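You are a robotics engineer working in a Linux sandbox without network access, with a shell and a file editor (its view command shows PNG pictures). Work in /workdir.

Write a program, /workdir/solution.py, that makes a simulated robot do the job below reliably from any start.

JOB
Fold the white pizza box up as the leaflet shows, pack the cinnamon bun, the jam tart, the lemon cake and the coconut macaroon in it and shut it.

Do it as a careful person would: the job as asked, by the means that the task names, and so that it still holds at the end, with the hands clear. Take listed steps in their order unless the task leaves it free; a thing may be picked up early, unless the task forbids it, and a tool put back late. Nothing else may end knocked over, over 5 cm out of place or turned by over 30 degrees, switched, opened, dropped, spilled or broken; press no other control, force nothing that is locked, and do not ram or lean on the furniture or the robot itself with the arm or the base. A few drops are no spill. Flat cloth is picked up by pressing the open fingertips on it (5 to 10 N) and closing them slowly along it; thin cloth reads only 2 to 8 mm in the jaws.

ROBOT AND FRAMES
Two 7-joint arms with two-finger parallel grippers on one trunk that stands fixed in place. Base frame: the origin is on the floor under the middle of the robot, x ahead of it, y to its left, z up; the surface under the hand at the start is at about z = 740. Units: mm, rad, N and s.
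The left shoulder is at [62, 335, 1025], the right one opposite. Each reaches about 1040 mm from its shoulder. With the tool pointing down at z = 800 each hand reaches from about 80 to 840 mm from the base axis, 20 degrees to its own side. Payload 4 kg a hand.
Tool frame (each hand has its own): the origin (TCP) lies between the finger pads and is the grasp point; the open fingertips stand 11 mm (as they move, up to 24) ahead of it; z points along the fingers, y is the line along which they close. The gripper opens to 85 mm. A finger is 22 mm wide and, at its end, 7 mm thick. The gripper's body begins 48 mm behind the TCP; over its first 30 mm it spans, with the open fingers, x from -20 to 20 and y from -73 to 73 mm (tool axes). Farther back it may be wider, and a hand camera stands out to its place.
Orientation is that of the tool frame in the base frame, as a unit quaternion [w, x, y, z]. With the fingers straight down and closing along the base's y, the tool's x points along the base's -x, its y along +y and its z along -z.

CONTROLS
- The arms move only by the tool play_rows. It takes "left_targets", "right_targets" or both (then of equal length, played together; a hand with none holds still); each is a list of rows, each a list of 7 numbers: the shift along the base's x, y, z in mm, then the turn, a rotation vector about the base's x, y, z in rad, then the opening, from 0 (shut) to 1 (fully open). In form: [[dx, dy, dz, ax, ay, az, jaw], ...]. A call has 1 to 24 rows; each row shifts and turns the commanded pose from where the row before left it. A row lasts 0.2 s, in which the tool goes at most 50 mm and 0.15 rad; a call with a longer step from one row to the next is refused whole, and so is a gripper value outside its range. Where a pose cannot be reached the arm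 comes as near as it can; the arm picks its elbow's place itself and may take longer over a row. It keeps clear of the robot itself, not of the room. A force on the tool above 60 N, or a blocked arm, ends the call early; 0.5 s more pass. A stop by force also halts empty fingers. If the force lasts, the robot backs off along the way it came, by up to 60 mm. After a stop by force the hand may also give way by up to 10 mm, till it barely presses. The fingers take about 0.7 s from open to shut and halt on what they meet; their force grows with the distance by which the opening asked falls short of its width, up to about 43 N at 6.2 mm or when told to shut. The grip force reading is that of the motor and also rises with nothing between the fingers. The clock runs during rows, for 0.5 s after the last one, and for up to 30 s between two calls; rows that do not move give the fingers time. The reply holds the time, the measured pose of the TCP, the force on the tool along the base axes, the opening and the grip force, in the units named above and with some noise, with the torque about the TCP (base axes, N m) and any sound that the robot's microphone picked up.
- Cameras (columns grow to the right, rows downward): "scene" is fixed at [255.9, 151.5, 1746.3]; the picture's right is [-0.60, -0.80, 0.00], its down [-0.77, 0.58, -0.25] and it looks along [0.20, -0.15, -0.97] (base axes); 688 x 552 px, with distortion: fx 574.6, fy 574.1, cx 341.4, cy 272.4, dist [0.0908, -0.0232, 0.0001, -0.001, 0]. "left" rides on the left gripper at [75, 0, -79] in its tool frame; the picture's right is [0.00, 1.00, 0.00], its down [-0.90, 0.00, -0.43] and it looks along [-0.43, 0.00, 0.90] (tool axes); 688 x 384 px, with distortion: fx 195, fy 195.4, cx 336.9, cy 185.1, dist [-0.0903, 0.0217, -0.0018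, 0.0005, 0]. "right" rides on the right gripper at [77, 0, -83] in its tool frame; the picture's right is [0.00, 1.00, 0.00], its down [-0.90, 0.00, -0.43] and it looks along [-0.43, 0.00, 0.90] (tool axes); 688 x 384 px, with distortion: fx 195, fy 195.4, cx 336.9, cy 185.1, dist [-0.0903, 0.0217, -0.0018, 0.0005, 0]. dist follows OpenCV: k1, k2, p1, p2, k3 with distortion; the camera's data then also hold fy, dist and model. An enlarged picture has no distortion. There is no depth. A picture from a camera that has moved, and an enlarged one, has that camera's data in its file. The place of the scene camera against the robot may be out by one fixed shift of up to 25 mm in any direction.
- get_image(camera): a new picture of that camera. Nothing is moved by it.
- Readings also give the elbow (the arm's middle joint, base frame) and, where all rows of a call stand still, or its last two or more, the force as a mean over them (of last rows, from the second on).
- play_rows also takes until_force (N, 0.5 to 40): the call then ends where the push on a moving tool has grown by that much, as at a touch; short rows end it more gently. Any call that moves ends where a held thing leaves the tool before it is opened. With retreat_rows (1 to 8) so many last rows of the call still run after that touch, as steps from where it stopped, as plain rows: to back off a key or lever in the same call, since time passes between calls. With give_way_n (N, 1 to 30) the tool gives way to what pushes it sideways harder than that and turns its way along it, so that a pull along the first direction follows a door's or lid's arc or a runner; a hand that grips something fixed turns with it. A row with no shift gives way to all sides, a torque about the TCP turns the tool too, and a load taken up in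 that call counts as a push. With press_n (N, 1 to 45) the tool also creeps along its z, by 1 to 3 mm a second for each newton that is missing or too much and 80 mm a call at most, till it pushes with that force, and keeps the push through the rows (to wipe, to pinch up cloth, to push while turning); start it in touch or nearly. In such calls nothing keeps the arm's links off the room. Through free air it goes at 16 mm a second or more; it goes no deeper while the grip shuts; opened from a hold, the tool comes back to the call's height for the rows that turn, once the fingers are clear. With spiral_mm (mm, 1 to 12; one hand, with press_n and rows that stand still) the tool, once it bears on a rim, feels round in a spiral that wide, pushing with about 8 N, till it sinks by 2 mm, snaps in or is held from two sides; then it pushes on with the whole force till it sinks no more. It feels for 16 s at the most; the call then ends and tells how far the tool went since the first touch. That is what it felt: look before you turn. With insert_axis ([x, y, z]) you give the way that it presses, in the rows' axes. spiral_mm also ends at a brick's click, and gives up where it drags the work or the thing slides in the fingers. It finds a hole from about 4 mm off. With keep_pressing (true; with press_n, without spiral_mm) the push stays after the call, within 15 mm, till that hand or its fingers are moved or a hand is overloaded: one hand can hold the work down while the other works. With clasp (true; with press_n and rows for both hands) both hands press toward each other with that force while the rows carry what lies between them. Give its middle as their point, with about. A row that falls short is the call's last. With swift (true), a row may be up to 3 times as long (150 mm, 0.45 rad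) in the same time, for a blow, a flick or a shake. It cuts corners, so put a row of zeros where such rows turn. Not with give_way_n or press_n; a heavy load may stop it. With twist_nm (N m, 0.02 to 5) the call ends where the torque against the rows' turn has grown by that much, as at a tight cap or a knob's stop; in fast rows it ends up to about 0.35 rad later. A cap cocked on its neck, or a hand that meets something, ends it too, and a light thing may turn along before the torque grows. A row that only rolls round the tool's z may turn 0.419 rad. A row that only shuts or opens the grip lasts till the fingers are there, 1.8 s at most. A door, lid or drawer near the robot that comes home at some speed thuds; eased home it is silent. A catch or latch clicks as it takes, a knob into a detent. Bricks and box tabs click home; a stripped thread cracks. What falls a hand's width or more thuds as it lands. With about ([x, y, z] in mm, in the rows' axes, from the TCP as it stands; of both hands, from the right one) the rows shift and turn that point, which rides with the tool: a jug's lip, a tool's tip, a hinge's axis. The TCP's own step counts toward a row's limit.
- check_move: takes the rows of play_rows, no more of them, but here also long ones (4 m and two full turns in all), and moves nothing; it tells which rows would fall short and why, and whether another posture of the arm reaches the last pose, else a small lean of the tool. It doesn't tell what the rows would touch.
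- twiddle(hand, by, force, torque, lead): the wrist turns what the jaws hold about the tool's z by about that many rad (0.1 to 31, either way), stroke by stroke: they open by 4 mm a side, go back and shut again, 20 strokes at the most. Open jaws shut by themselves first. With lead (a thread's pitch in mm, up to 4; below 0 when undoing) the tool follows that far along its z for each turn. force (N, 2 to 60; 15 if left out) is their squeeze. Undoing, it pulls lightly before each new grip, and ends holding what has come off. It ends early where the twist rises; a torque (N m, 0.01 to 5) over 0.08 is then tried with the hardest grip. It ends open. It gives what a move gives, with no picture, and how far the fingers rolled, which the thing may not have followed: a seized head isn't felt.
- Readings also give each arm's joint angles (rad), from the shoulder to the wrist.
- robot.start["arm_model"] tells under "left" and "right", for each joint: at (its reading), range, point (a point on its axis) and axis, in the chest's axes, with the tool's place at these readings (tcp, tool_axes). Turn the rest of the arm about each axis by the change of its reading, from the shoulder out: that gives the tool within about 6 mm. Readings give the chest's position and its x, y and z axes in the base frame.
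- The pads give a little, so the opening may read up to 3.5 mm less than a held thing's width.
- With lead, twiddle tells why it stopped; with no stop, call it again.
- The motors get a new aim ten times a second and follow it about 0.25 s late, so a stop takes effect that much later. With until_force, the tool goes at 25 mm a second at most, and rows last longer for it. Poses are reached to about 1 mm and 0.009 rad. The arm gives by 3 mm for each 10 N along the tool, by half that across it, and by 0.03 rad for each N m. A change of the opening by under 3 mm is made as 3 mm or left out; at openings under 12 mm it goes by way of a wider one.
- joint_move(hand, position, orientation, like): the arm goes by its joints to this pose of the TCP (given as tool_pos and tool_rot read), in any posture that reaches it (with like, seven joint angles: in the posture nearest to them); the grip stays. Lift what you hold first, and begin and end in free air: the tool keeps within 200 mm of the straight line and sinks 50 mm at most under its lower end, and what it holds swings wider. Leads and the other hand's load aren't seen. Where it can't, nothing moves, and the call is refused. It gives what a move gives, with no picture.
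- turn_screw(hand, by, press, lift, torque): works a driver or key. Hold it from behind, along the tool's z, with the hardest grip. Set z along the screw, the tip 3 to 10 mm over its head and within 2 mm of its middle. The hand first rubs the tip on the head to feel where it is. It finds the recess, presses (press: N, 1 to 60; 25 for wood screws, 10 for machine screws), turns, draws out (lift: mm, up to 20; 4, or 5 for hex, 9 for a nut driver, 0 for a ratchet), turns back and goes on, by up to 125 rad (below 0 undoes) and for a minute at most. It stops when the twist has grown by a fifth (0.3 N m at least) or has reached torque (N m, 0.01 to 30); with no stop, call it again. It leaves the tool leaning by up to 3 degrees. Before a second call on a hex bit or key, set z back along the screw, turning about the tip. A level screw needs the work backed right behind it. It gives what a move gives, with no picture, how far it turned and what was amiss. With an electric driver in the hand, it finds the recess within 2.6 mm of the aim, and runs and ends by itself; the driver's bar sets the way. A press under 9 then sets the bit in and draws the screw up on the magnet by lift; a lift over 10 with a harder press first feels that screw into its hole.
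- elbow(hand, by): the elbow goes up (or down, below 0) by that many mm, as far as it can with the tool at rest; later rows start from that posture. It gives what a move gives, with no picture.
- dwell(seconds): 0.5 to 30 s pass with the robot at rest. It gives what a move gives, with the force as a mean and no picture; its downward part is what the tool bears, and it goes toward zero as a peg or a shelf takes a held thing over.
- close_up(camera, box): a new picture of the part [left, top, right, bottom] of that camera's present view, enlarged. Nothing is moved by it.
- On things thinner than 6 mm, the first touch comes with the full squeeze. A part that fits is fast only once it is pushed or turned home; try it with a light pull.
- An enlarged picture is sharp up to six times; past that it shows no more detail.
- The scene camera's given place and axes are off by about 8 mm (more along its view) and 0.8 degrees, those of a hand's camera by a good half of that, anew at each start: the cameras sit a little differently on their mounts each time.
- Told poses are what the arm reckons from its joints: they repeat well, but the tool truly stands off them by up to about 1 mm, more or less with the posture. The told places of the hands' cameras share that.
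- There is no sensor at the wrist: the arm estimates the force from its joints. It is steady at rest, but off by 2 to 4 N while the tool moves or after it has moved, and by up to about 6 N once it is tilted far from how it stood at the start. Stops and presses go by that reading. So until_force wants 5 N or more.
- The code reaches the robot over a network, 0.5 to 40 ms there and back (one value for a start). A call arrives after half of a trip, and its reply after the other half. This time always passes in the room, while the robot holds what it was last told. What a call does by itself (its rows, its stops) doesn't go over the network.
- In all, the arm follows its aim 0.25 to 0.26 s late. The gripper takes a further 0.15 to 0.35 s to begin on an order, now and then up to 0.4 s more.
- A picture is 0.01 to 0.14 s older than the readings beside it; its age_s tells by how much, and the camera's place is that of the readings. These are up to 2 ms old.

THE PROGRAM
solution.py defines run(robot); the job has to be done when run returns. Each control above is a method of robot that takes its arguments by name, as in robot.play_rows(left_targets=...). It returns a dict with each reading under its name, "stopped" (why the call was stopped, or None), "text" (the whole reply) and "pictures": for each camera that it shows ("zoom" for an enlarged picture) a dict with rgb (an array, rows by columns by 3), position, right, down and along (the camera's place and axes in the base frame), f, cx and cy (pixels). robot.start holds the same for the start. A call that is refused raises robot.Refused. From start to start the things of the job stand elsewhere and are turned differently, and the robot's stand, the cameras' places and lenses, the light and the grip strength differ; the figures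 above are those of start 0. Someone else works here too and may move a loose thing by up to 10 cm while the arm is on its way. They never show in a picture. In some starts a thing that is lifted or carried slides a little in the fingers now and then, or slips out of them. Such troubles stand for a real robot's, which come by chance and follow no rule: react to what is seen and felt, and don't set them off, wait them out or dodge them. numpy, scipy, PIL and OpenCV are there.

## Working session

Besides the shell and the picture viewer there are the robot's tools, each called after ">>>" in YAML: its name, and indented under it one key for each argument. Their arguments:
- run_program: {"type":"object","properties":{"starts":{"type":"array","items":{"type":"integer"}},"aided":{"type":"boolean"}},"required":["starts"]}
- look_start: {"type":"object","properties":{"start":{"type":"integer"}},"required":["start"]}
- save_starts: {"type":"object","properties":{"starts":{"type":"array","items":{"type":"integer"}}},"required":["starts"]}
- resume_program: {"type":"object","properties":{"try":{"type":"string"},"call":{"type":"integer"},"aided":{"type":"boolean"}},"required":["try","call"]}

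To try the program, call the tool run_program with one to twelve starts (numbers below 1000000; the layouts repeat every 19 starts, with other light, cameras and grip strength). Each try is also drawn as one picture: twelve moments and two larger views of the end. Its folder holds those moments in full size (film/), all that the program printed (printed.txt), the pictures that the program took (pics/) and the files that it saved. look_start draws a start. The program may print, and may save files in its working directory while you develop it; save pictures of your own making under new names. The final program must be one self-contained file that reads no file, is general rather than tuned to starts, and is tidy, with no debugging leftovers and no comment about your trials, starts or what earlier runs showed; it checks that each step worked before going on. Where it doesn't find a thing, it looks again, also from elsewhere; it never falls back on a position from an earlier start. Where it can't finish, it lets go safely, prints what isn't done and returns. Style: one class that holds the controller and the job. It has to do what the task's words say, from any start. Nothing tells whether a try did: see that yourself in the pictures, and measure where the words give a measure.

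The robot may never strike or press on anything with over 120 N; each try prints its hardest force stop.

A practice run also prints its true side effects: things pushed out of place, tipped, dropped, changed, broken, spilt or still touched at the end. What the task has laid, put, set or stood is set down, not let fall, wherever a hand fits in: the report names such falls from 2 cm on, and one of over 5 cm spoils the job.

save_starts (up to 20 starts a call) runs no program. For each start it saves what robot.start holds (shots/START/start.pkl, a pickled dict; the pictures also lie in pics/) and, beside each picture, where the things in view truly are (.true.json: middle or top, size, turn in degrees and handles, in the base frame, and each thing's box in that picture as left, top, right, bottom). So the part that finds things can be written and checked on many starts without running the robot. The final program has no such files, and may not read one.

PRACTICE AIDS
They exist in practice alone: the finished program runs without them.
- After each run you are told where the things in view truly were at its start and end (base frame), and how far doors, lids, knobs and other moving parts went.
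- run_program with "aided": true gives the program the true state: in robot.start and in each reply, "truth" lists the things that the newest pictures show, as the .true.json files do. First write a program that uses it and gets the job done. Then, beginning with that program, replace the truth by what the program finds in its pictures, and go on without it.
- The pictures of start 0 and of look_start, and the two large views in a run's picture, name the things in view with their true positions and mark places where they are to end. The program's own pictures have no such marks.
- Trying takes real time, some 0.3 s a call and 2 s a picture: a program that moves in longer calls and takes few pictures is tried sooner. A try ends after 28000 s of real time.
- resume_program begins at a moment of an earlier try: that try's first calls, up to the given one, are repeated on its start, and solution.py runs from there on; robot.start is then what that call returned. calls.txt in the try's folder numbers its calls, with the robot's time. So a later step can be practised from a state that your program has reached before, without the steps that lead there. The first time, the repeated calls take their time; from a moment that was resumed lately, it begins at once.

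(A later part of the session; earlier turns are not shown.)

```bash
cd /workdir && wc -l src/*.py dev/aid.py && cat dev/mk.sh dev/e1.py && grep -n "def " src/*.py | awk -F: '{printf "%s:%s:%s\n",$1,$2,$3}' | sed 's/    def //' | cut -c5-
```

```text
  133 src/p0_head.py
   48 src/p1_model.py
  169 src/p2_arm.py
  242 src/p3_eye.py
  120 src/p4_look.py
  226 src/p5_fold.py
  544 src/p6_job.py
   97 dev/aid.py
 1579 total
#!/bin/bash
cd /workdir; cat src/p[0-6]*.py > dev/sol.py; cat dev/sol.py dev/aid.py dev/e1.py > solution.py; python3 dev/mock.py
def run(robot): Aid(robot).stages(ALL)
p0_head.py:45:def both_halves(half)
p0_head.py:49:def blank()
p0_head.py:61:    mirrored(outline)
p0_head.py:78:def unit(azimuth)
p0_head.py:82:def azimuth_of(vector)
p0_head.py:86:def at_most(vector, length)
p0_head.py:90:def turn(vector)
p0_head.py:95:def down(camera, lean=0.0, toward=0.0)
p0_head.py:100:def lookout(hand, ahead=0.0, aside=0.0, outward=0.0)
p0_head.py:106:def twist(hand, place, axes)
p0_head.py:111:def tip_length(opening)
p0_head.py:116:def slope(way, angle)
p0_head.py:122:def folded(angles)
p1_model.py:1:def inside(outline, points)
p1_model.py:11:def edge_spots()
p1_model.py:31:def sample(image, pixels)
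p1_model.py:38:def tints(rgb)
p1_model.py:43:def level_grid(low, high, pitch, height)
p2_arm.py:4:__init__(self, robot)
p2_arm.py:21:origin(self)
p2_arm.py:25:mirror(self)
p2_arm.py:29:axes(self)
p2_arm.py:32:local(self, point)
p2_arm.py:36:call(self, control, **arguments)
p2_arm.py:43:wait(self, seconds)
p2_arm.py:46:measured(self, hand)
p2_arm.py:51:tip(self, hand)
p2_arm.py:56:push(self, hand)
p2_arm.py:60:holds(self, hand)
p2_arm.py:63:give(self, hand, place, push)
p2_arm.py:70:reachable(self, hand, point, axes, pad)
p2_arm.py:82:pose(self, hand, point, axes, opening=0.0, pad=(0, 0, 0), push=(0, 0, 0))
p2_arm.py:89:rows(last, poses, step, swing)
p2_arm.py:102:play(self, paths, step=40.0, swing=8.0, laden=None, **options)
p2_arm.py:131:move(self, hand, *poses, **options)
p2_arm.py:134:haul(self, hand, *poses, **options)
p2_arm.py:138:grip(self, hand, opening)
p2_arm.py:141:risen(self, hand, height)
p2_arm.py:146:swing_to(self, hand, pose)
p2_arm.py:155:bear_down(self)
p2_arm.py:161:trim(self, pushes)
p3_eye.py:3:picture(self, hand, part=None)
p3_eye.py:12:zoomed(self, view, point)
p3_eye.py:19:view_of(hand, picture, tools)
p3_eye.py:35:camera(self, view)
p3_eye.py:40:project(self, view, points)
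p3_eye.py:51:in_sight(self, view, points)
p3_eye.py:64:panel_places(self)
p3_eye.py:69:outline(self, *names)
p3_eye.py:75:edges(self, view)
p3_eye.py:88:edges_shown(self, view)
p3_eye.py:110:steps(view, edges, span)
p3_eye.py:121:match(self, view, span)
p3_eye.py:134:agreement(self, view)
p3_eye.py:139:fit(self, views, loose=(), mounts=False, spans=(10, 6, 4, 3))
p3_eye.py:147:    take(values)
p3_eye.py:152:    misses(values)
p3_eye.py:173:search(self, views, low, high, yaws)
p3_eye.py:201:edge_field(self, views, grid, power)
p3_eye.py:213:chart(self, views)
p4_look.py:2:calibrate(self)
p4_look.py:14:survey(self)
p4_look.py:37:share(self, views)
p4_look.py:42:merit(self, views)
p4_look.py:45:scan(self, views, name, expected)
p4_look.py:54:settle(self, views, creases=(), states=())
p4_look.py:75:look(self, hand, *creases, states=())
p4_look.py:85:inspect(self, hand, y, camera, *creases, height=130, states=())
p4_look.py:92:spot_pastry(self, view, pastry, middle, reach, shun=())
p4_look.py:102:    mean(image, weight, factor=1)
p5_fold.py:3:retire(self, *hands)
p5_fold.py:8:hold(self, hand, y)
p5_fold.py:27:let_go(self)
p5_fold.py:34:lift_edge(self, hand, name, y, force, lean)
p5_fold.py:42:    at(radius, height, push=(0, 0, 0))
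p5_fold.py:79:bend(self, hand, name, y, top)
p5_fold.py:87:    at(angle, force, off=(0, 0, 0))
p5_fold.py:106:turn_ear(self, hand, name, top)
p5_fold.py:113:    at(angle, rise=0)
p5_fold.py:126:end_pose(self, hand, name, chain, lean, opening=0.0)
p5_fold.py:134:scoop(self, hand, name)
p5_fold.py:140:    at(radius, height, opening)
p5_fold.py:150:pinch_from_above(self, hand, name)
p5_fold.py:158:spots(self, places, x, y)
p5_fold.py:162:lack(self, places, x, y, need)
p5_fold.py:167:best_place(self, stages)
p5_fold.py:185:straddle(self, hand, wall, axes)
p5_fold.py:189:draw_box(self, hand, wall, axes, opening, target)
p5_fold.py:205:slide_box(self, hand, wall, camera, opening, target)
p5_fold.py:215:pull_free(self, side, target)
p6_job.py:3:side_needs(self, side)
p6_job.py:8:tray_needs(self)
p6_job.py:14:latch_needs(self)
p6_job.py:18:lid_needs(self)
p6_job.py:24:stand_up(self, name, held_at, least, top)
p6_job.py:44:fold_sides(self)
p6_job.py:46:    trouble(side)
p6_job.py:62:fold_ears(self)
p6_job.py:76:take_end(self, hand, name, holder, held_at)
p6_job.py:90:raise_front(self)
p6_job.py:108:crease_inner(self)
p6_job.py:110:    at(y, z, lean=0, inward=0, downward=0)
p6_job.py:134:roll_inner(self)
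p6_job.py:138:    at(y, z, lean, opening)
p6_job.py:160:clamp_front(self)
p6_job.py:162:    at(x, z)
p6_job.py:173:press_tabs(self)
p6_job.py:175:    at(y, z, force=0)
p6_job.py:194:fold_front(self)
p6_job.py:224:hoist_lid(self, up, back_down)
p6_job.py:240:fold_back(self)
p6_job.py:260:lid_pose(self, back, lid, radius)
p6_job.py:266:fold_lid(self)
p6_job.py:297:way_to(self, point, axes, opening)
p6_job.py:309:look_down_on(self, place, height, camera, opening)
p6_job.py:315:pinpoint(self, pastry, place)
p6_job.py:328:likely_place(self, view, pastry, middle)
p6_job.py:341:find_pastry(self, pastry, near)
p6_job.py:358:camera_for(pastry)
p6_job.py:362:grip_axes(self, pastry, spot)
p6_job.py:367:    clearance(camera)
p6_job.py:379:carries(self)
p6_job.py:383:pick(self, pastry, place)
p6_job.py:388:    at(z, opening)
p6_job.py:412:lower(self, spot, axes)
p6_job.py:414:    at(z)
p6_job.py:422:set_down(self, pastry, source)
p6_job.py:426:    carry_to(spot)
p6_job.py:441:pack(self, pastry, near)
p6_job.py:457:pack_all(self)
p6_job.py:465:close_lid(self, tuck)
p6_job.py:469:    finger(y, z, lean)
p6_job.py:472:    astride(gap, lean=None, opening=None)
p6_job.py:503:shut(self)
p6_job.py:520:back_out(self)
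p6_job.py:528:work(self)
p6_job.py:543:def run(robot)
```

View /workdir/runs/077_start1016/film.png

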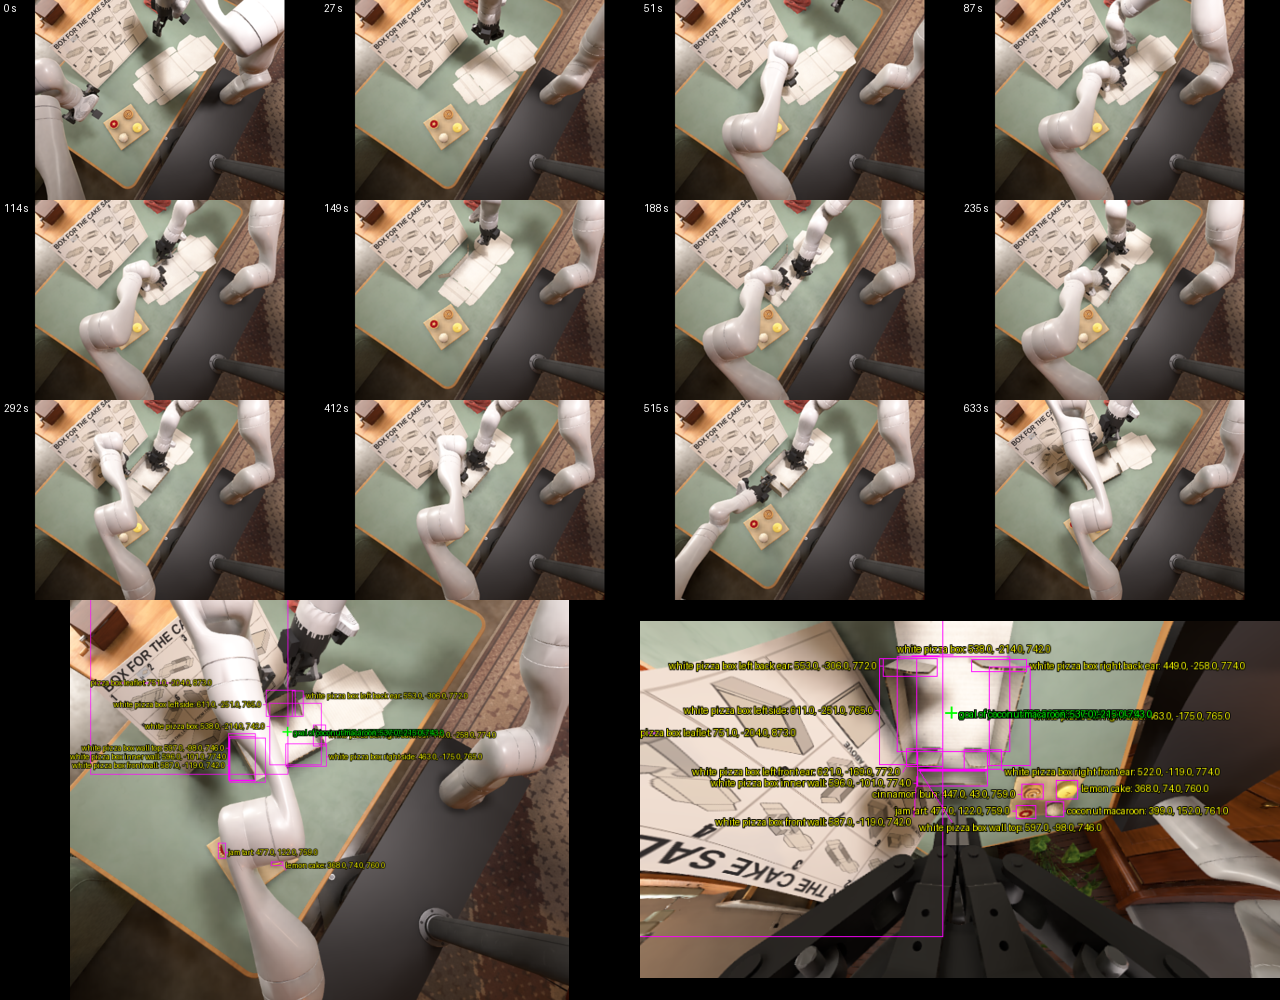

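```bash
cd /workdir && cat src/p0_head.py src/p2_arm.py
```

```text
"""Fold a flat pizza box, pack four pastries in it and shut it.

Lengths are in mm, angles in degrees and forces in N. Most places are given in the box frame:
its origin is on the table under the middle of the box's floor, y points to the lid, z up and
x to the robot's side. It is left-handed where the lid lies to the robot's left.
"""
import re
import time
from collections import namedtuple

import cv2
import numpy as np
from scipy import ndimage
from scipy.signal import fftconvolve
from scipy.spatial.transform import Rotation

TABLE = 740.0
CARD = 3.0
UP = np.array([0.0, 0.0, 1.0])
SHOULDER = {'left': np.array([62.0, 335.0, 1025.0]), 'right': np.array([62.0, -335.0, 1025.0])}
WRIST = 310.0
REACH = (255.0, 700.0)
LONGEST_LEAD = 29.0
NEAR, BACK, FAR, FRONT = 0, 90, 180, -90
EDGE_PUSHES = ((11.5, 5.5), (10, 5), (13, 6), (9, 4.5), (12, 8), (14, 5), (11, 10), (8, 4))
CHART_LOW, CHART_HIGH, CHART_PITCH = (100, -900), (1000, 800), 4

Pose = namedtuple('Pose', 'place axes opening')
Panel = namedtuple('Panel', 'parent hinge way length outline')
Edges = namedtuple('Edges', 'numbers pixels along across fluted darkens')
Pastry = namedtuple('Pastry', 'name width radius tint leeway specks place')

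SQUEEZE = 4.5
PALEST_BOARD = (0.14, 0.23)
PASTRIES = (Pastry('cinnamon bun', 51, 25.0, (0.20, 0.26), 0.12, 0, (-28, 29)),
            Pastry('jam tart', 50, 20.0, (0.40, -0.21), 0.23, 0, (28, -27)),
            Pastry('lemon cake', 48, 24.0, (-0.10, 0.36), 0.19, 0, (28, 29)),
            Pastry('coconut macaroon', 47, 22.5, (-0.03, -0.05), 0.09, 1, (-28, -27)))


class JobFailed(Exception):
    pass


def both_halves(half):
    return half + [(-x, y) for x, y in reversed(half)]


def blank():
    """The panels of the flat blank: each hangs on its parent and points from its hinge along way."""
    panels = {
        'floor': Panel(None, None, None, None, both_halves([(76.5, -81.7), (76.5, 81.6)])),
        'front': Panel('floor', (0, -81.7), FRONT, 49.1, both_halves([(78, -130.8), (78, -81.7)])),
        'top': Panel('front', (0, -130.8), FRONT, 6.6, both_halves([(73.7, -137.4), (73.7, -130.8)])),
        'inner': Panel('top', (0, -137.4), FRONT, 46.9, both_halves(
            [(25, -184.3), (26.5, -187.4), (57.5, -187.4), (59, -184.3), (70.8, -184.3), (73.5, -137.4)])),
        'back': Panel('floor', (0, 81.6), BACK, 49.0, both_halves([(76.5, 81.6), (76.5, 130.6)])),
        'lid': Panel('back', (0, 130.6), BACK, 152.8, both_halves([(72.1, 130.6), (72.1, 283.4)])),
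        'flap': Panel('lid', (0, 283.4), BACK, 41.6, both_halves([(67.3, 283.4), (55.7, 325)]))}
    for side, way in ((1, NEAR), (-1, FAR)):
        def mirrored(outline):
            return [(side * x, y) for x, y in outline][::side]
        panels['side', side] = Panel('floor', (side * 76.5, 0), way, 49.3, mirrored(
            [(76.5, -78.2), (125.8, -78.2), (125.8, 78.2), (76.5, 78.2)]))
        panels['front ear', side] = Panel(('side', side), (side * 102, -78.2), FRONT, 60.0, mirrored(
            [(80, -138.2), (113.7, -138.2), (123.7, -118.5), (123.7, -78.2), (80, -78.2)]))
        panels['back ear', side] = Panel(('side', side), (side * 102, 78.2), BACK, 56.1, mirrored(
            [(80, 78.2), (123.8, 78.2), (123.8, 114.9), (113.7, 134.3), (80, 134.3)]))
        panels['wing', side] = Panel('lid', (side * 72.1, 207), way, 41.5, mirrored(
            [(72.1, 137), (81, 138.5), (89, 144), (97, 152), (106, 166), (113.6, 182), (113.6, 261),
             (72.1, 277.3)]))
    return panels


PANELS = blank()


def unit(azimuth):
    return np.array([np.cos(np.radians(azimuth)), np.sin(np.radians(azimuth)), 0.0])


def azimuth_of(vector):
    return np.degrees(np.arctan2(vector[1], vector[0]))


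def at_most(vector, length):
    return vector * length / max(np.linalg.norm(vector), length)


def turn(vector):
    """The rotation matrix of a rotation vector in degrees."""
    return cv2.Rodrigues(np.radians(np.asarray(vector, float)))[0]


def down(camera, lean=0.0, toward=0.0):
    """Tool axes with the fingers down, the camera at one azimuth and the wrist leaned toward another."""
    return turn(lean * unit(toward + 90)) @ np.column_stack([unit(camera), unit(camera - 90), -UP])


def lookout(hand, ahead=0.0, aside=0.0, outward=0.0):
    """A pose high over the hand's own half of the table."""
    side = np.sign(SHOULDER[hand][1])
    return Pose(np.array([430 + ahead, (280 + aside) * side, TABLE + 290]), down(outward * side), 0.0)


def twist(hand, place, axes):
    """How far the camera is turned from pointing away from the shoulder."""
    return azimuth_of(axes[:, 0]) - azimuth_of(place - SHOULDER[hand])


def tip_length(opening):
    """How far the fingertips stand ahead of the TCP."""
    return np.sqrt(57.5 ** 2 - (opening / 2 - 5.7) ** 2) - 33.0


def slope(way, angle):
    """Direction and outer normal of a panel that pointed along way and is raised by angle."""
    c, s, _ = unit(angle)
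    return unit(way) * c + UP * s, unit(way) * s - UP * c


def folded(angles):
    """For each panel the rotation and shift that take it from the flat blank to its folded place."""
    places = {'floor': (np.eye(3), np.zeros(3))}
    for name, panel in PANELS.items():
        if panel.parent:
            rotation, shift = places[panel.parent]
            own = turn(angles[name] * unit(panel.way - 90))
            hinge = np.array([*panel.hinge, CARD / 2])
            places[name] = rotation @ own, shift + rotation @ (hinge - own @ hinge)
    return places


class BoxPacker:
    """The controller and the job."""

    def __init__(self, robot):
        self.robot = robot
        self.state = robot.start
        self.aim = {hand: self.measured(hand) for hand in SHOULDER}
        self.mount = {hand: np.zeros(6) for hand in SHOULDER}
        self.fore, self.aft = 'left', 'right'
        self.box = None
        self.angles = {name: 0.0 for name, panel in PANELS.items() if panel.parent}
        self.holder, self.held_at = None, 0
        self.clicks = 0
        self.room = None
        self.burden = None
        self.pastries = {}

    # ---------------------------------------------------------------- arms

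    @property
    def origin(self):
        return np.array([*self.box[:2], TABLE])

    @property
    def mirror(self):
        return np.array([1 if self.fore == 'left' else -1, 1, 1])

    @property
    def axes(self):
        return turn(self.box[2] * UP) * self.mirror

    def local(self, point):
        """A point of the base frame in the box frame."""
        return self.axes.T @ (point - self.origin)

    def call(self, control, **arguments):
        reply = getattr(self.robot, control)(**arguments)
        if 'left_tool_pos' in reply:
            self.state = reply
        self.clicks += sum(line.count('click') for line in reply['text'].split('\n') if 'heard' in line)
        return reply

    def wait(self, seconds):
        return self.call('dwell', seconds=seconds)

    def measured(self, hand):
        axes = Rotation.from_quat(np.roll(self.state[hand + '_tool_rot'], -1)).as_matrix()
        opening = float(np.clip(self.state[hand + '_opening'], 0, 85))
        return Pose(np.array(self.state[hand + '_tool_pos']), axes, opening)

    def tip(self, hand):
        """The point between the fingertips, in the box frame."""
        place, axes, opening = self.measured(hand)
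        return self.local(place + axes[:, 2] * tip_length(opening))

    def push(self, hand):
        """The force that the hand exerts, in box axes."""
        return -self.axes.T @ self.state[hand + '_force']

    def holds(self, hand):
        return self.state[hand + '_opening'] > 1.0 and self.state[hand + '_finger_force'] > 0.6

    def give(self, hand, place, push):
        """How far the springy arm has to be aimed past a place to exert a push there."""
        force = self.axes @ push
        out = unit(azimuth_of(place - SHOULDER[hand]))
        sag = 0.3 + ((place - SHOULDER[hand]) @ out / 920) ** 2
        return at_most(force * [0.8, 0.8, sag] + 0.22 * (force[2] * out + (force @ out) * UP), LONGEST_LEAD)

    def reachable(self, hand, point, axes, pad):
        """The tool axes in the base frame, twisted and leaned as far as the arm needs to get to a point."""
        arm, axes = self.origin + self.axes @ point - SHOULDER[hand], self.axes @ axes
        wound = azimuth_of(axes[:, 0]) - azimuth_of(arm)
        axes = turn((wound - np.clip(wound, -158, 158)) * axes[:, 2]) @ axes
        for _ in range(80):
            span = np.linalg.norm(arm - axes @ (pad + (WRIST + 20) * UP))
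            if REACH[0] <= span <= REACH[1]:
                break
            axes = turn(0.5 * np.sign(REACH[0] - span) * unit(azimuth_of(arm) + 90)) @ axes
        return axes

    def pose(self, hand, point, axes, opening=0.0, pad=(0, 0, 0), push=(0, 0, 0)):
        """The pose that puts the fingertips, or the spot pad beside them, on a point of the box frame."""
        point, axes = self.origin + self.axes @ point, self.reachable(hand, point, axes, pad)
        place = point - axes @ (pad + tip_length(opening) * UP) + self.give(hand, point, push)
        return Pose(place, axes * [1, self.mirror[0], 1], opening)

    @staticmethod
    def rows(last, poses, step, swing):
        """Rows that lead from the last pose through the others, each with the pose at which it ends."""
        rows = []
        for pose in poses:
            shift = pose.place - last.place
            spin = Rotation.from_matrix(pose.axes @ last.axes.T).as_rotvec(degrees=True)
            count = max(1, int(np.ceil(max(np.linalg.norm(shift) / step, np.linalg.norm(spin) / swing) - 1e-3)))
            row = [*(shift / count).tolist(), *np.radians(spin / count).tolist(), float(pose.opening / 85)]
            for part in np.arange(1, count + 1) / count:
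                rows.append((row, Pose(last.place + shift * part, turn(spin * part) @ last.axes, pose.opening)))
            last = pose
        return rows

    def play(self, paths, step=40.0, swing=8.0, laden=None, **options):
        """Moves the hands along their paths together. Tells whether they went all the way."""
        rows = {hand: self.rows(self.aim[hand], poses, step, swing) for hand, poses in paths.items()}
        count = max(map(len, rows.values()))
        for own in rows.values():
            row, pose = own[-1]
            own += [([0.0] * 6 + row[6:], pose)] * (count - len(own))
        for first in range(0, count, 24):
            part = {hand: own[first:first + 24] for hand, own in rows.items()}
            targets = {hand + '_targets': [row for row, _ in own] for hand, own in part.items()}
            reply = self.call('play_rows', **targets, **options)
            self.aim.update({hand: own[-1][1] for hand, own in part.items()})
            if not reply['stopped'] and 'out of reach' not in reply['text']:
                continue
            pinning = self.aim.get(self.holder)
            for hand in SHOULDER if 'now the measured one' in reply['text'] else paths:
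                self.aim[hand] = self.measured(hand)._replace(opening=self.aim[hand].opening)
            if self.holder and self.holder not in paths:
                self.move(self.holder, pinning, step=6)
                self.bear_down()
            if 'left the tool' in str(reply['stopped']):
                self.wait(1)
                if laden is None or self.holds(laden):
                    done = first + int(re.search(r'row (\d+)|$', reply['text']).group(1) or 1) - 1
                    rest = {hand: [pose for _, pose in own[done:]] for hand, own in rows.items()}
                    return self.play(rest, step, swing, laden, **options)
            return False
        return True

    def move(self, hand, *poses, **options):
        return self.play({hand: poses}, **options)

    def haul(self, hand, *poses, **options):
        """Moves a hand that holds something. Tells whether it got there with it."""
        return self.move(hand, *poses, laden=hand, **options) and self.holds(hand)

    def grip(self, hand, opening):
        self.move(hand, *[self.aim[hand]._replace(opening=opening)] * 3)

    def risen(self, hand, height):
        """The present pose with the fingertips at least so high over the table."""
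        place, axes, opening = self.aim[hand]
        return Pose(np.array([*place[:2], max(place[2], TABLE + tip_length(0) + height)]), axes, opening)

    def swing_to(self, hand, pose):
        """Goes to a pose by the joints, into the posture with the elbow up and the wrist unwound."""
        sign = 1 if hand == 'right' else -1
        heading = azimuth_of(pose.place - SHOULDER[hand])
        like = [sign * np.radians(heading), 0.6, 0.0, 1.4, 0.0, 1.1, sign * np.radians(twist(hand, *pose[:2]))]
        self.call('joint_move', hand=hand, position=pose.place.tolist(), like=[float(q) for q in like],
                  orientation=np.roll(Rotation.from_matrix(pose.axes).as_quat(), 1).tolist())
        self.aim[hand] = pose._replace(opening=self.aim[hand].opening)

    def bear_down(self):
        """Makes the hand that pins the card press on it, unless it already does."""
        for _ in range(2):
            if self.push(self.holder)[2] > -22:
                self.trim({self.holder: -28 * UP})

    def trim(self, pushes):
        """Corrects the hands' aims so that they exert the given pushes."""
        paths = {}
        for hand, push in pushes.items():
            place = self.measured(hand).place
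            lead = self.aim[hand].place + self.give(hand, place, push - self.push(hand)) - place
            paths[hand] = [self.aim[hand]._replace(place=place + at_most(lead, LONGEST_LEAD))]
        self.play(paths, step=5)
```

```bash
cd /workdir && cat src/p5_fold.py; sed -n 1,258p src/p6_job.py
```

```text
    # ---------------------------------------------------------------- handling the card

    def retire(self, *hands):
        """Takes hands up and away to their own sides."""
        height = max(self.outline(*PANELS)[:, 2].max() + 35, 130)
        self.play({hand: [self.risen(hand, height), lookout(hand, -30, 200)] for hand in hands})

    def hold(self, hand, y):
        """Pins the card to the table with shut fingers, at y on the box's middle line."""
        if self.holder == hand and np.linalg.norm(self.tip(hand)[:2] - (0, y)) < 10:
            self.bear_down()
            return
        self.let_go()
        way = FRONT if hand == self.fore else BACK
        axes = down(way, 24, way)
        other = self.aft if hand == self.fore else self.fore
        if not self.holds(other) and (self.tip(other)[1] - y) * np.sign(way) > -160:
            self.move(other, self.risen(other, 90), self.pose(other, (0, y, 130) - 170 * unit(way), down(FAR)))
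        self.move(hand, self.risen(hand, 90), self.pose(hand, (0, y, 110), axes))
        self.look(hand)
        self.move(hand, self.pose(hand, (0, y, 85), axes), self.pose(hand, (0, y, 14), axes), step=25)
        self.holder, self.held_at = hand, y
        self.move(hand, self.pose(hand, (0, y, 6.5), axes, push=-28 * UP), step=6)
        self.trim({hand: -28 * UP})
        self.log('hold', [hand])

    def let_go(self):
        """Lifts the hand that pins the card."""
        if self.holder:
            hand, self.holder = self.holder, None
            here = self.aim[hand]._replace(place=self.measured(hand).place)
            self.move(hand, *[here._replace(place=here.place + z * UP) for z in (0, 5, 15, 100)], step=25)

    def lift_edge(self, hand, name, y, force, lean):
        """Raises a lying panel by pushing on its cut edge with the pad of an open finger and dragging that up."""
        panel = PANELS[name]
        out, opening = unit(panel.way), 66
        hinge = np.array([panel.hinge[0], y, 0])
        axes = down(BACK if panel.way in (NEAR, FAR) else FAR, lean, panel.way)
        pad = np.array([0, opening / 2 * np.sign(axes[:, 1] @ out), 0])

        def at(radius, height, push=(0, 0, 0)):
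            return self.pose(hand, hinge + radius * out + height * UP, axes, opening, pad, push)

        radius, gap, _ = panel.length * unit(max(self.angles[name], 0))
        height = max(gap - 5, 0)
        ground = -5 * UP * (height == 0)
        self.move(hand, self.risen(hand, 80), at(radius + 8, 80), at(radius + 8, height + 8))
        self.move(hand, at(radius + 8, height, ground), at(radius, height, ground),
                  at(radius - 2, height, ground - 8 * out), step=4)
        for _ in range(2):
            ground[2] = min(ground[2], self.push(hand)[2]) if height == 0 else self.push(hand)[2]
            self.trim({hand: ground - force * out, self.holder: force / 4 * out - 32 * UP})
        self.log('push')
        reached, trace = 0.0, ''
        for _ in range(20):
            contact = self.tip(hand) + axes @ pad - hinge
            edge = contact + (gap - height) * UP
            angle = azimuth_of((edge @ out, edge[2]))
            along, under = slope(panel.way, angle)
            pressure = -self.push(hand) @ along
            trace += f' |{angle:.0f} r{edge @ along:.0f} N{pressure:.0f} T{-self.push(hand) @ under:.0f}'
            if pressure < 0.35 * force or edge @ along < panel.length - 12:
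                break
            reached = angle
            if angle > 55:
                break
            step = self.give(hand, self.aim[hand].place, 0.7 * (pressure - force) * along)
            step -= self.axes @ slope(panel.way, angle + 3)[1] * (4 if angle < 22 else 7)
            self.move(hand, self.aim[hand]._replace(place=self.aim[hand].place + step), step=3)
        self.say(trace)
        pinned = self.aim[self.holder]
        eased = self.measured(self.holder).place + self.give(self.holder, pinned.place, -28 * UP)
        self.play({hand: [at(contact @ out, contact[2] + 3), at(panel.length + 14, contact[2] + 15)],
                   self.holder: [pinned._replace(place=eased)]}, step=15)
        self.angles[name] = max(self.angles[name], (0.5 if name == 'inner' else 0.6) * reached - 9)
        self.look(hand)

    def bend(self, hand, name, y, top):
        """Pushes a lifted side panel over to the angle top and keeps it there till the crease has set."""
        panel, start = PANELS[name], min(self.angles[name], 75)
        out, hinge = unit(panel.way), np.array([panel.hinge[0], y, CARD / 2])
        axes = down(BACK, 26, BACK)
        corners = np.array([(x, side * y, -z) for x in (-8, 8) for side in (1, -1)
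                            for y, z in ((5.5, 0), (11, 6.5), (12.5, 11))]) @ axes.T

        def at(angle, force, off=(0, 0, 0)):
            along, under = slope(panel.way, angle)
            if angle < 95:
                point = hinge + panel.length * along + CARD / 2 * under + 12.5 * out
                point[2] = max(point[2] - 15, 5)
                return self.pose(hand, point + off, axes, push=-force * out)
            corner = corners[np.argmin(corners @ under)] * [1, 0, 1]
            return self.pose(hand, hinge + (panel.length - 8) * along + CARD / 2 * under - corner, axes,
                             push=-force * under)

        self.move(hand, self.risen(hand, 55), at(start, 0, 12 * out + 45 * UP), at(start, 0, 9 * out))
        if self.move(hand, *[at(angle, 5) for angle in np.linspace(start, 90, 5)], step=15, until_force=25):
            self.move(hand, *[at(angle, 5) for angle in np.linspace(105, top, 5)], step=15)
            self.log('bent', [hand])
            self.wait(5)
            self.move(hand, *[at(angle, 0) for angle in np.linspace(top, 0.6 * top - 15, 5)], step=20)
            self.angles[name] = 0.57 * top
        self.move(hand, self.pose(hand, self.tip(hand) + 6 * out, axes))

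    def turn_ear(self, hand, name, top):
        """Sweeps a shut hand round an ear's upright hinge till the ear is turned in by top."""
        panel = PANELS[name]
        side, end = name[1], unit(panel.way)[1]
        hinge = np.array([side * 77, panel.hinge[1], 8])
        axes = down(panel.way)

        def at(angle, rise=0):
            c, s, _ = unit(angle)
            along, behind = np.array([-side * s, end * c, 0]), np.array([side * c, end * s, 0])
            finger = max(11 * abs(s) + 5.5 * abs(c), 7 * abs(s) + 22 * abs(c))
            return self.pose(hand, hinge + 40 * along + (CARD / 2 + finger) * behind + rise * UP, axes)

        start = self.angles[name] - 22
        behind_ear = self.move(hand, self.risen(hand, 75), at(start, 70), at(start, 10))
        if behind_ear and self.move(hand, *map(at, np.linspace(start, top, 13)), step=20):
            self.log('ear')
            self.wait(5)
            self.move(hand, *map(at, np.linspace(top, 75, 7)), at(75, 70), step=25)

    def end_pose(self, hand, name, chain, lean, opening=0.0):
        """The grip on the panel at one end of the blank, with the wall that carries it raised by chain."""
        panel = PANELS[name]
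        root = np.array([0, np.sign(panel.hinge[1]) * 81.6, CARD / 2])
        radius = abs(panel.hinge[1]) - 81.6 + min(chain / 10, 1)
        point = root + radius * slope(panel.way, chain)[0] + 16 * slope(panel.way, 90 - lean)[0]
        return self.pose(hand, point, down(FAR, lean, panel.way), opening)

    def scoop(self, hand, name):
        """Slips one finger under the lifted panel at an end of the blank and pinches that panel."""
        panel = PANELS[name]
        out, hinge = unit(panel.way), np.array([*panel.hinge, 0])
        axes = down(FAR, 30, panel.way)

        def at(radius, height, opening):
            pad = (0, np.sign(axes[:, 1] @ out) * opening / 2, 0)
            return self.pose(hand, hinge + radius * out + height * UP, axes, opening, pad)

        start = panel.length + 12
        self.move(hand, self.risen(hand, 55), *[at(start, 50, 36)] * 2, at(start, 6, 36), step=25)
        self.move(hand, at(panel.length - 14, 7, 36), at(20, 10, 36), at(16, 12, 28), at(13, 13, 20), at(11, 14, 12),
                  *[self.end_pose(hand, name, 0, 30)] * 4, step=9)
        self.log('scoop', [hand])

    def pinch_from_above(self, hand, name):
        """Pinches the panel at an end of the blank where it already stands up."""
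        panel = PANELS[name]
        above = self.pose(hand, (*panel.hinge, 75) + 27 * unit(panel.way), down(FAR, 20, panel.way), 44)
        self.move(hand, above, above, self.end_pose(hand, name, 0, 20, 44), step=25)
        self.grip(hand, 0)
        self.log('pinch', [hand])

    def spots(self, places, x, y):
        """Where a point of the box frame is with the box at each of many places, as complex numbers."""
        return places[:, :2] @ (1, 1j) + complex(self.mirror[0] * x, y) * np.exp(1j * np.radians(places[:, 2]))

    def lack(self, places, x, y, need):
        """By how much the free room round that point falls short of the need."""
        cell = (self.spots(places, x, y) - complex(*CHART_LOW)) / CHART_PITCH
        return np.maximum(need - ndimage.map_coordinates(self.room, [cell.real, cell.imag], order=1), 0)

    def best_place(self, stages):
        """The place for the box where weighted stages of work have room and are in easy reach."""
        square = 180 * round(self.box[2] / 180)
        places = np.stack(np.meshgrid(self.box[0] + np.arange(-200, 201, 10), self.box[1] + np.arange(-300, 301, 10),
                                      square + np.arange(-30, 31, 3.0)), -1).reshape(-1, 3)
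        places = np.vstack([self.box, places])

        cost = 0.004 * np.sum((places - self.box) ** 2, 1) + 3 * (places[:, 2] - square) ** 2
        middle = [(x, y) for x in (-76, 0, 76) for y in range(-80, 290, 60)]
        for x, y in middle + both_halves([(114, 182), (114, 261), (56, 325)]):
            cost += 4 * self.lack(places, x, y, 15) ** 2 + self.lack((places + self.box) / 2, x, y, 0) ** 2
        for weight, spaces, reaches in stages:
            cost += 8 * weight * sum(self.lack(places, *space) ** 2 for space in spaces)
            for hand, x, y in reaches:
                span = abs(self.spots(places, x, y) - complex(*SHOULDER[hand][:2]))
                cost += weight * (0.05 * (span - span.clip(340, 600)) ** 2 + (span - span.clip(285, 685)) ** 2)
        return places[np.argmin(cost) if cost[0] - cost.min() > 150 else 0]

    def straddle(self, hand, wall, axes):
        """Lowers the open fingers on both sides of a spot of a wall."""
        self.move(hand, *[self.pose(hand, (*wall, z), axes, 40) for z in (75, 75, 22)], step=25)

    def draw_box(self, hand, wall, axes, opening, target):
        """Takes the box by a spot of a wall and draws it over the table toward a place."""
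        self.straddle(hand, wall, axes)
        self.grip(hand, opening)
        grip, path = self.aim[hand], []
        for part in np.linspace(0, 1, 7):
            x, y, yaw = part * (target - self.box)
            rotation = turn(yaw * UP)
            path.append(Pose(self.origin + (x, y, 0) + rotation @ (grip.place - self.origin),
                             rotation @ grip.axes, opening))
        self.haul(hand, *path, step=15, swing=3)
        done = np.argmin([np.linalg.norm(pose.place - self.aim[hand].place) for pose in path]) / 6
        self.log(f'slid {self.box} {target}', [hand])
        self.box = self.box + done * (target - self.box)
        self.grip(hand, 40)

    def slide_box(self, hand, wall, camera, opening, target):
        """Slides the box to a place and checks that it is there."""
        for _ in range(3):
            if np.linalg.norm((target - self.box) * (1, 1, 3)) < 15:
                return
            self.let_go()
            self.retire(*set(SHOULDER) - {hand})
            self.draw_box(hand, wall, down(camera), opening, target)
            self.inspect(hand, 2 * wall[1] if camera == BACK else -20, camera)

    def pull_free(self, side, target):
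        """Holds down what lies on the blank and draws the blank out from under it by a raised side."""
        x, y, _ = self.local(self.burden)
        above = self.pose(self.aft, (x, y, 130), down(FAR))
        self.move(self.aft, self.risen(self.aft, 130), above)
        self.move(self.aft, self.pose(self.aft, (x, y, 2), down(FAR), push=-14 * UP), step=12)
        self.log('burden', [self.aft])
        self.let_go()
        self.draw_box(self.fore, (side * 76.5, -25), down(FRONT, 20, FRONT), 0, target)
        self.move(self.aft, above, step=20)
        self.retire(self.fore)
        self.inspect(self.aft, 150, FAR)
    # ---------------------------------------------------------------- the leaflet's steps

    def side_needs(self, side):
        """The spaces (x, y, radius) that raising a side needs, and the spots that the hands' wrists have to reach."""
        spaces = [(side * 145, y, 20) for y in (-20, 30)] + [(-185, 5, 20)] * (side < 0)
        return spaces, [(self.aft, side * 140, 0)] * 3

    def tray_needs(self):
        spaces = [(x, y, 20) for x in (-115, 115) for y in (-115, 115)] + [(-150, y, 15) for y in (-140, -60, 60)]
        reaches = [(self.aft, -100, 125), (self.aft, 100, 125), (self.fore, -80, -125), (self.fore, 0, -45),
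                   (self.fore, 0, -190)]
        return spaces + [(0, -205, 25), (-60, -185, 20), (60, -185, 20)], reaches

    def latch_needs(self):
        spaces = [(x, y, 20) for x in (-60, 60) for y in (-120, -185)]
        return spaces, [(self.fore, -45, -80)] + [(self.aft, -70, -200)] * 5

    def lid_needs(self):
        spaces = [(140, 200, 15), (-175, 200, 20), (-150, 260, 15), (0, 345, 25), (0, -120, 20), (80, -100, 20),
                  (-80, -100, 20), (-150, -60, 15), (-150, 60, 15)]
        return spaces, [(self.fore, 0, 20), (self.aft, 0, 330), (self.aft, 0, 82)] + [
            (self.aft, side * 128, 200) for side in (1, -1)] * 3

    def stand_up(self, name, held_at, least, top):
        """Raises a side or a wing and overbends it till it rests at the angle least or more."""
        hand, y = self.aft, held_at + 35
        ears = [ear for ear, panel in PANELS.items() if panel.parent == name]
        for force, lean in EDGE_PUSHES:
            self.hold(self.fore, held_at)
            if self.angles[name] < 18:
                self.inspect(hand, y + 65, FAR)
                self.lift_edge(hand, name, y, force, lean)
            if self.angles[name] >= 18:
                self.bend(hand, name, y, top)
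                self.angles.update({ear: min(self.angles[ear], -20.0) for ear in ears})
                self.inspect(hand, y + 50, BACK, name, *ears[-1:], name)
                self.angles.update({ear: self.angles[ears[-1]] for ear in ears})
                if self.angles[name] >= least:
                    return
                if self.angles[name] > 70:
                    top, least = min(top + (least + 3 - self.angles[name]) / 0.6, 168), least - 2
        raise JobFailed(f'a {name[0]} does not stay up')

    def fold_sides(self):
        """Raises the handier side, draws the box by it to a good place and raises the other one."""
        def trouble(side):
            spot = self.origin + self.axes @ (side * 140, 0, 0)
            span = np.linalg.norm((spot - SHOULDER[self.aft])[:2])
            wound = abs(twist(self.aft, spot, self.axes @ down(BACK)))
            lack = max(self.lack(self.box[None], *space)[0] for space in self.side_needs(side)[0])
            return 4 * lack + abs(span - np.clip(span, 320, 620)) + 2 * max(wound - 150, 0)

        first = min((1, -1), key=trouble)
        self.stand_up(('side', first), -30, 86, 158)
        target = self.best_place([(1, *self.side_needs(-first)), (1, *self.tray_needs()), (0.1, *self.lid_needs())])
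        if self.burden is not None:
            self.pull_free(first, target)
        self.slide_box(self.aft, (first * 76.5, 20), BACK, 0, target)
        self.stand_up(('side', -first), -30, 86, 158)
        self.let_go()

    def fold_ears(self):
        for kind, hand, holder, end, least, top in (('back ear', self.aft, self.fore, 1, 87, 171),
                                                    ('front ear', self.fore, self.aft, -1, 78, 157)):
            for name in ((kind, 1), (kind, -1)):
                for attempt in range(5):
                    self.hold(holder, -30 * end)
                    self.inspect(hand, 70 * end, 90 * end, name, ('side', name[1]))
                    if self.angles[name] >= least - attempt:
                        break
                    self.turn_ear(hand, name, top + 4 * attempt)
                    self.angles[name] = least + 5
                else:
                    raise JobFailed(f'a {kind} does not stay turned in')

    def take_end(self, hand, name, holder, held_at):
        """Lifts the panel at one end of the blank far enough to pinch it, and pinches it."""
        for force, lean in EDGE_PUSHES:
            self.hold(holder, held_at)
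            self.inspect(hand, PANELS[name].hinge[1], FAR, *[name] * bool(self.angles[name]))
            if self.angles[name] < 17:
                self.lift_edge(hand, name, PANELS[name].hinge[1], force, lean)
            if self.angles[name] >= 17:
                (self.scoop if self.angles[name] < 48 else self.pinch_from_above)(hand, name)
                if self.holds(hand) and self.state[hand + '_opening'] < 2 * CARD:
                    return
                self.grip(hand, 36)
        raise JobFailed('an end of the blank cannot be lifted')

    def raise_front(self):
        hand = self.fore
        for _ in range(3):
            self.take_end(hand, 'inner', self.aft, 30)
            if self.haul(hand, *[self.end_pose(hand, 'inner', chain, max(30 - chain / 2, 0))
                                 for chain in range(5, 96, 10)], step=10):
                self.log('hoist', [hand])
                self.wait(4)
                self.move(hand, *[self.end_pose(hand, 'inner', chain, 90 - chain) for chain in (85, 75, 65)], step=10)
                self.trim({hand: np.zeros(3)})
                self.grip(hand, 60)
                self.move(hand, self.pose(hand, (0, -135, 115), down(FAR), 60), step=15)
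                self.angles.update(front=52.0, inner=12.0)
            self.inspect(hand, -120, FAR, 'front', 'inner', height=150)
            if self.angles['front'] > 12:
                return
        raise JobFailed('the front wall does not come up')

    def crease_inner(self):
        """Pushes the front wall upright and the inner wall over the ears, near the top so that both creases take."""
        def at(y, z, lean=0, inward=0, downward=0):
            return self.pose(self.fore, (0, y, z), down(FAR, lean, FRONT), push=(0, inward, -downward))

        for _ in range(3):
            self.hold(self.aft, 30)
            outside = self.outline('front', 'inner')[:, 1].min() - 18
            sweep = [(-93 - 52 * c, max(53 * s - 2, 6))
                     for c, s, _ in map(unit, np.linspace(min(self.angles['front'], 55), 55, 3))]
            self.move(self.fore, at(outside, 115), at(outside, sweep[0][1], 30), step=25)
            self.move(self.fore, *[at(y, z, 30) for y, z in sweep + [(-93, 50)]], at(-89, 60), step=10)
            self.log('up', [self.fore])
            self.move(self.fore, at(-80, 62, 0, 2, 3), at(-72, 60, 0, 3, 6), at(-65, 57, 0, 2, 8), step=6)
            self.log('over', [self.fore])
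            self.move(self.fore, *[at(-70, z, 0, 0, force) for z, force in ((57, 8), (57, 8), (53, 13), (45, 15))],
                      step=3)
            self.log('down', [self.fore])
            self.wait(5)
            self.move(self.fore, at(-66, 60), at(-70, 80), at(-100, 90), at(-130, 110), step=15)
            self.angles.update(front=52.0, top=54.0, inner=12.0)
            self.inspect(self.fore, -120, FAR, 'front', 'top')
            if self.angles['front'] + self.angles['top'] > 80:
                return
        raise JobFailed('the inner wall does not take its crease')

    def roll_inner(self):
        """With one finger against the front wall, hooks the inner wall down with the other and squeezes."""
        hand = self.fore

        def at(y, z, lean, opening):
            axes = down(FAR, lean, FRONT)
            return self.pose(hand, (0, y, z), axes, opening, (0, -np.sign(axes[1, 1]) * opening / 2, 0))

        self.move(hand, *[at(-185, 100, 0, 85)] * 3, at(-150, 60, 55, 85), at(-135, 36, 55, 85), step=30)
        self.move(hand, at(-107, 35, 55, 85), at(-95, 42, 55, 85), at(-82, 44, 55, 85), step=8)
        self.move(hand, *[at(-82, 44, 55, opening) for opening in (77, 69, 61, 53, 46, 46)])
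        self.log('hook', [hand])
        path = []
        for dip, height in ((-30, 44), (-15, 41), (0, 38), (15, 35), (30, 32), (45, 32), (55, 29), (63, 26)):
            c, s, _ = unit(dip)
            y, z = 2.7 + 36 * c + 1.5 * s, 57 - 36 * s + 1.5 * c - height
            path.append(at(-82, height - 2, max(0, azimuth_of((y, z))), np.hypot(y, z)))
        for part in (path[:3], path[3:6], path[6:]):
            self.move(hand, *part, step=3, swing=4.5)
            self.log('roll', [hand])
        self.move(hand, at(-83, 12, 0, 20), step=4)
        self.log('deep', [hand])
        for y, opening in ((-83, 16), (-83, 12), (-82, 8)):
            self.move(hand, *[at(y, 12, 0, opening)] * 3)
        self.log('squeezed', [hand])

    def clamp_front(self):
        """Squeezes the double wall beside its middle. Tells whether its two layers lie together."""
        def at(x, z):
            return self.pose(self.fore, (x, -78.4, z), down(FAR), 24)

        for start, end in ((at(0, 12), at(-45, 13)), (at(-45, 13), at(-45, 24))):
            self.move(self.fore, start, start, start, end, step=10)
            self.grip(self.fore, 6)
            self.log('cage', [self.fore])
            if self.state[self.fore + '_opening'] < 13:
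                return True
        return False

    def press_tabs(self):
        """Presses on the top of the clamped double wall till the tabs click into their slots."""
        def at(y, z, force=0):
            return self.pose(self.aft, (45, y, z), down(BACK, 35, BACK), push=-force * UP)

        self.let_go()
        clamp, y = self.aim[self.fore], -82.5
        self.move(self.aft, at(-20, 80), at(y, 70), at(y, 62), at(y, 58), step=15)
        for force, drag in ((15, 0), (25, 0), (32, 0), (38, 10), (42, 20), (45, 30), (47, 35)):
            latched = self.clicks > 0
            dragging = clamp._replace(place=clamp.place + self.give(self.fore, clamp.place, -drag * UP))
            self.play({self.aft: [at(y, 58, force)], self.fore: [dragging]}, step=3)
            self.log('press')
            slipped_off = self.tip(self.aft)[2] < 48
            if latched or slipped_off:
                break
            y += 0.6 * np.clip(self.tip(self.fore)[1] - 4 - self.tip(self.aft)[1], -3, 3)
        self.wait(3)
        self.play({self.aft: [at(y, 60), at(y, 70), at(20, 90)], self.fore: [clamp]}, step=15)
        self.move(self.aft, self.pose(self.aft, (0, 200, 150), down(BACK)))

    def fold_front(self):
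        """Rolls the front wall over the ears and latches it, then draws the box to a good place for the lid."""
        hand, wall = self.fore, (0, -78.4)
        self.raise_front()
        self.crease_inner()
        upright = dict(self.angles, front=89.5, top=83.0, inner=96.0)
        upright.update({(kind, side): 90.0 for kind in ('side', 'front ear') for side in (1, -1)})
        sprung = dict(upright, front=54.0, top=55.0, inner=48.0)
        self.clicks = 0
        for _ in range(4):
            if self.angles['front'] < 68:
                self.hold(self.aft, 30)
                self.roll_inner()
            else:
                self.slide_box(hand, wall, FAR, 5, self.best_place([(1, *self.latch_needs())]))
                self.straddle(hand, wall, down(FAR))
                self.grip(hand, 5)
            if self.clamp_front():
                self.press_tabs()
            self.angles = dict(upright)
            if self.clicks:
                self.grip(hand, 50)
                self.inspect(hand, -60, FAR)
                self.slide_box(hand, wall, FAR, 5, self.best_place([(1, *self.lid_needs())]))
                return
            self.hold(self.aft, 30)
            self.grip(hand, 50)
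            self.inspect(hand, -60, FAR, 'front', states=[upright, sprung])
        raise JobFailed('the tabs do not click into their slots')

    def hoist_lid(self, up, back_down):
        """Takes the lid by its flap and swings it up and down again, through pairs of lid angle and lean."""
        hand = self.aft
        for _ in range(3):
            self.take_end(hand, 'flap', self.fore, 168)
            self.angles['flap'] = max(self.angles['flap'], 60.0)
            self.hold(self.fore, -20)
            if self.haul(hand, *[self.end_pose(hand, 'flap', *pair) for pair in up], step=20):
                self.log('hoist')
                self.wait(3)
                if self.haul(hand, *[self.end_pose(hand, 'flap', *pair) for pair in back_down], step=20):
                    return
            self.grip(hand, 40)
            self.inspect(hand, 330, FAR, 'back', 'flap', height=280)
        raise JobFailed('the lid keeps slipping out of the fingers')

    def fold_back(self):
        """Creases the back wall by standing the lid up, lays the lid down again and creases its flap."""
        hand = self.aft
        for _ in range(2):
            self.hoist_lid([(chain, max(30 - chain, 0)) for chain in range(5, 91, 5)],
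                           [(chain, 0) for chain in range(85, -1, -5)])
            self.move(hand, self.end_pose(hand, 'flap', 0, -20), step=5)
            self.log('flap')
            self.wait(4)
            self.move(hand, *[self.end_pose(hand, 'flap', 0, 20)] * 2)
            self.angles['flap'] = 70.0
            self.hold(self.fore, 168)
            self.grip(hand, 30)
            self.move(hand, self.pose(hand, (0, 310, 75), down(FAR, 20, BACK), 30), step=20)
            self.angles['flap'] = 62.0
            self.inspect(hand, 280, FAR, 'flap')
            if self.angles['flap'] > 48:
                return
        raise JobFailed('the flap does not take its crease')
```

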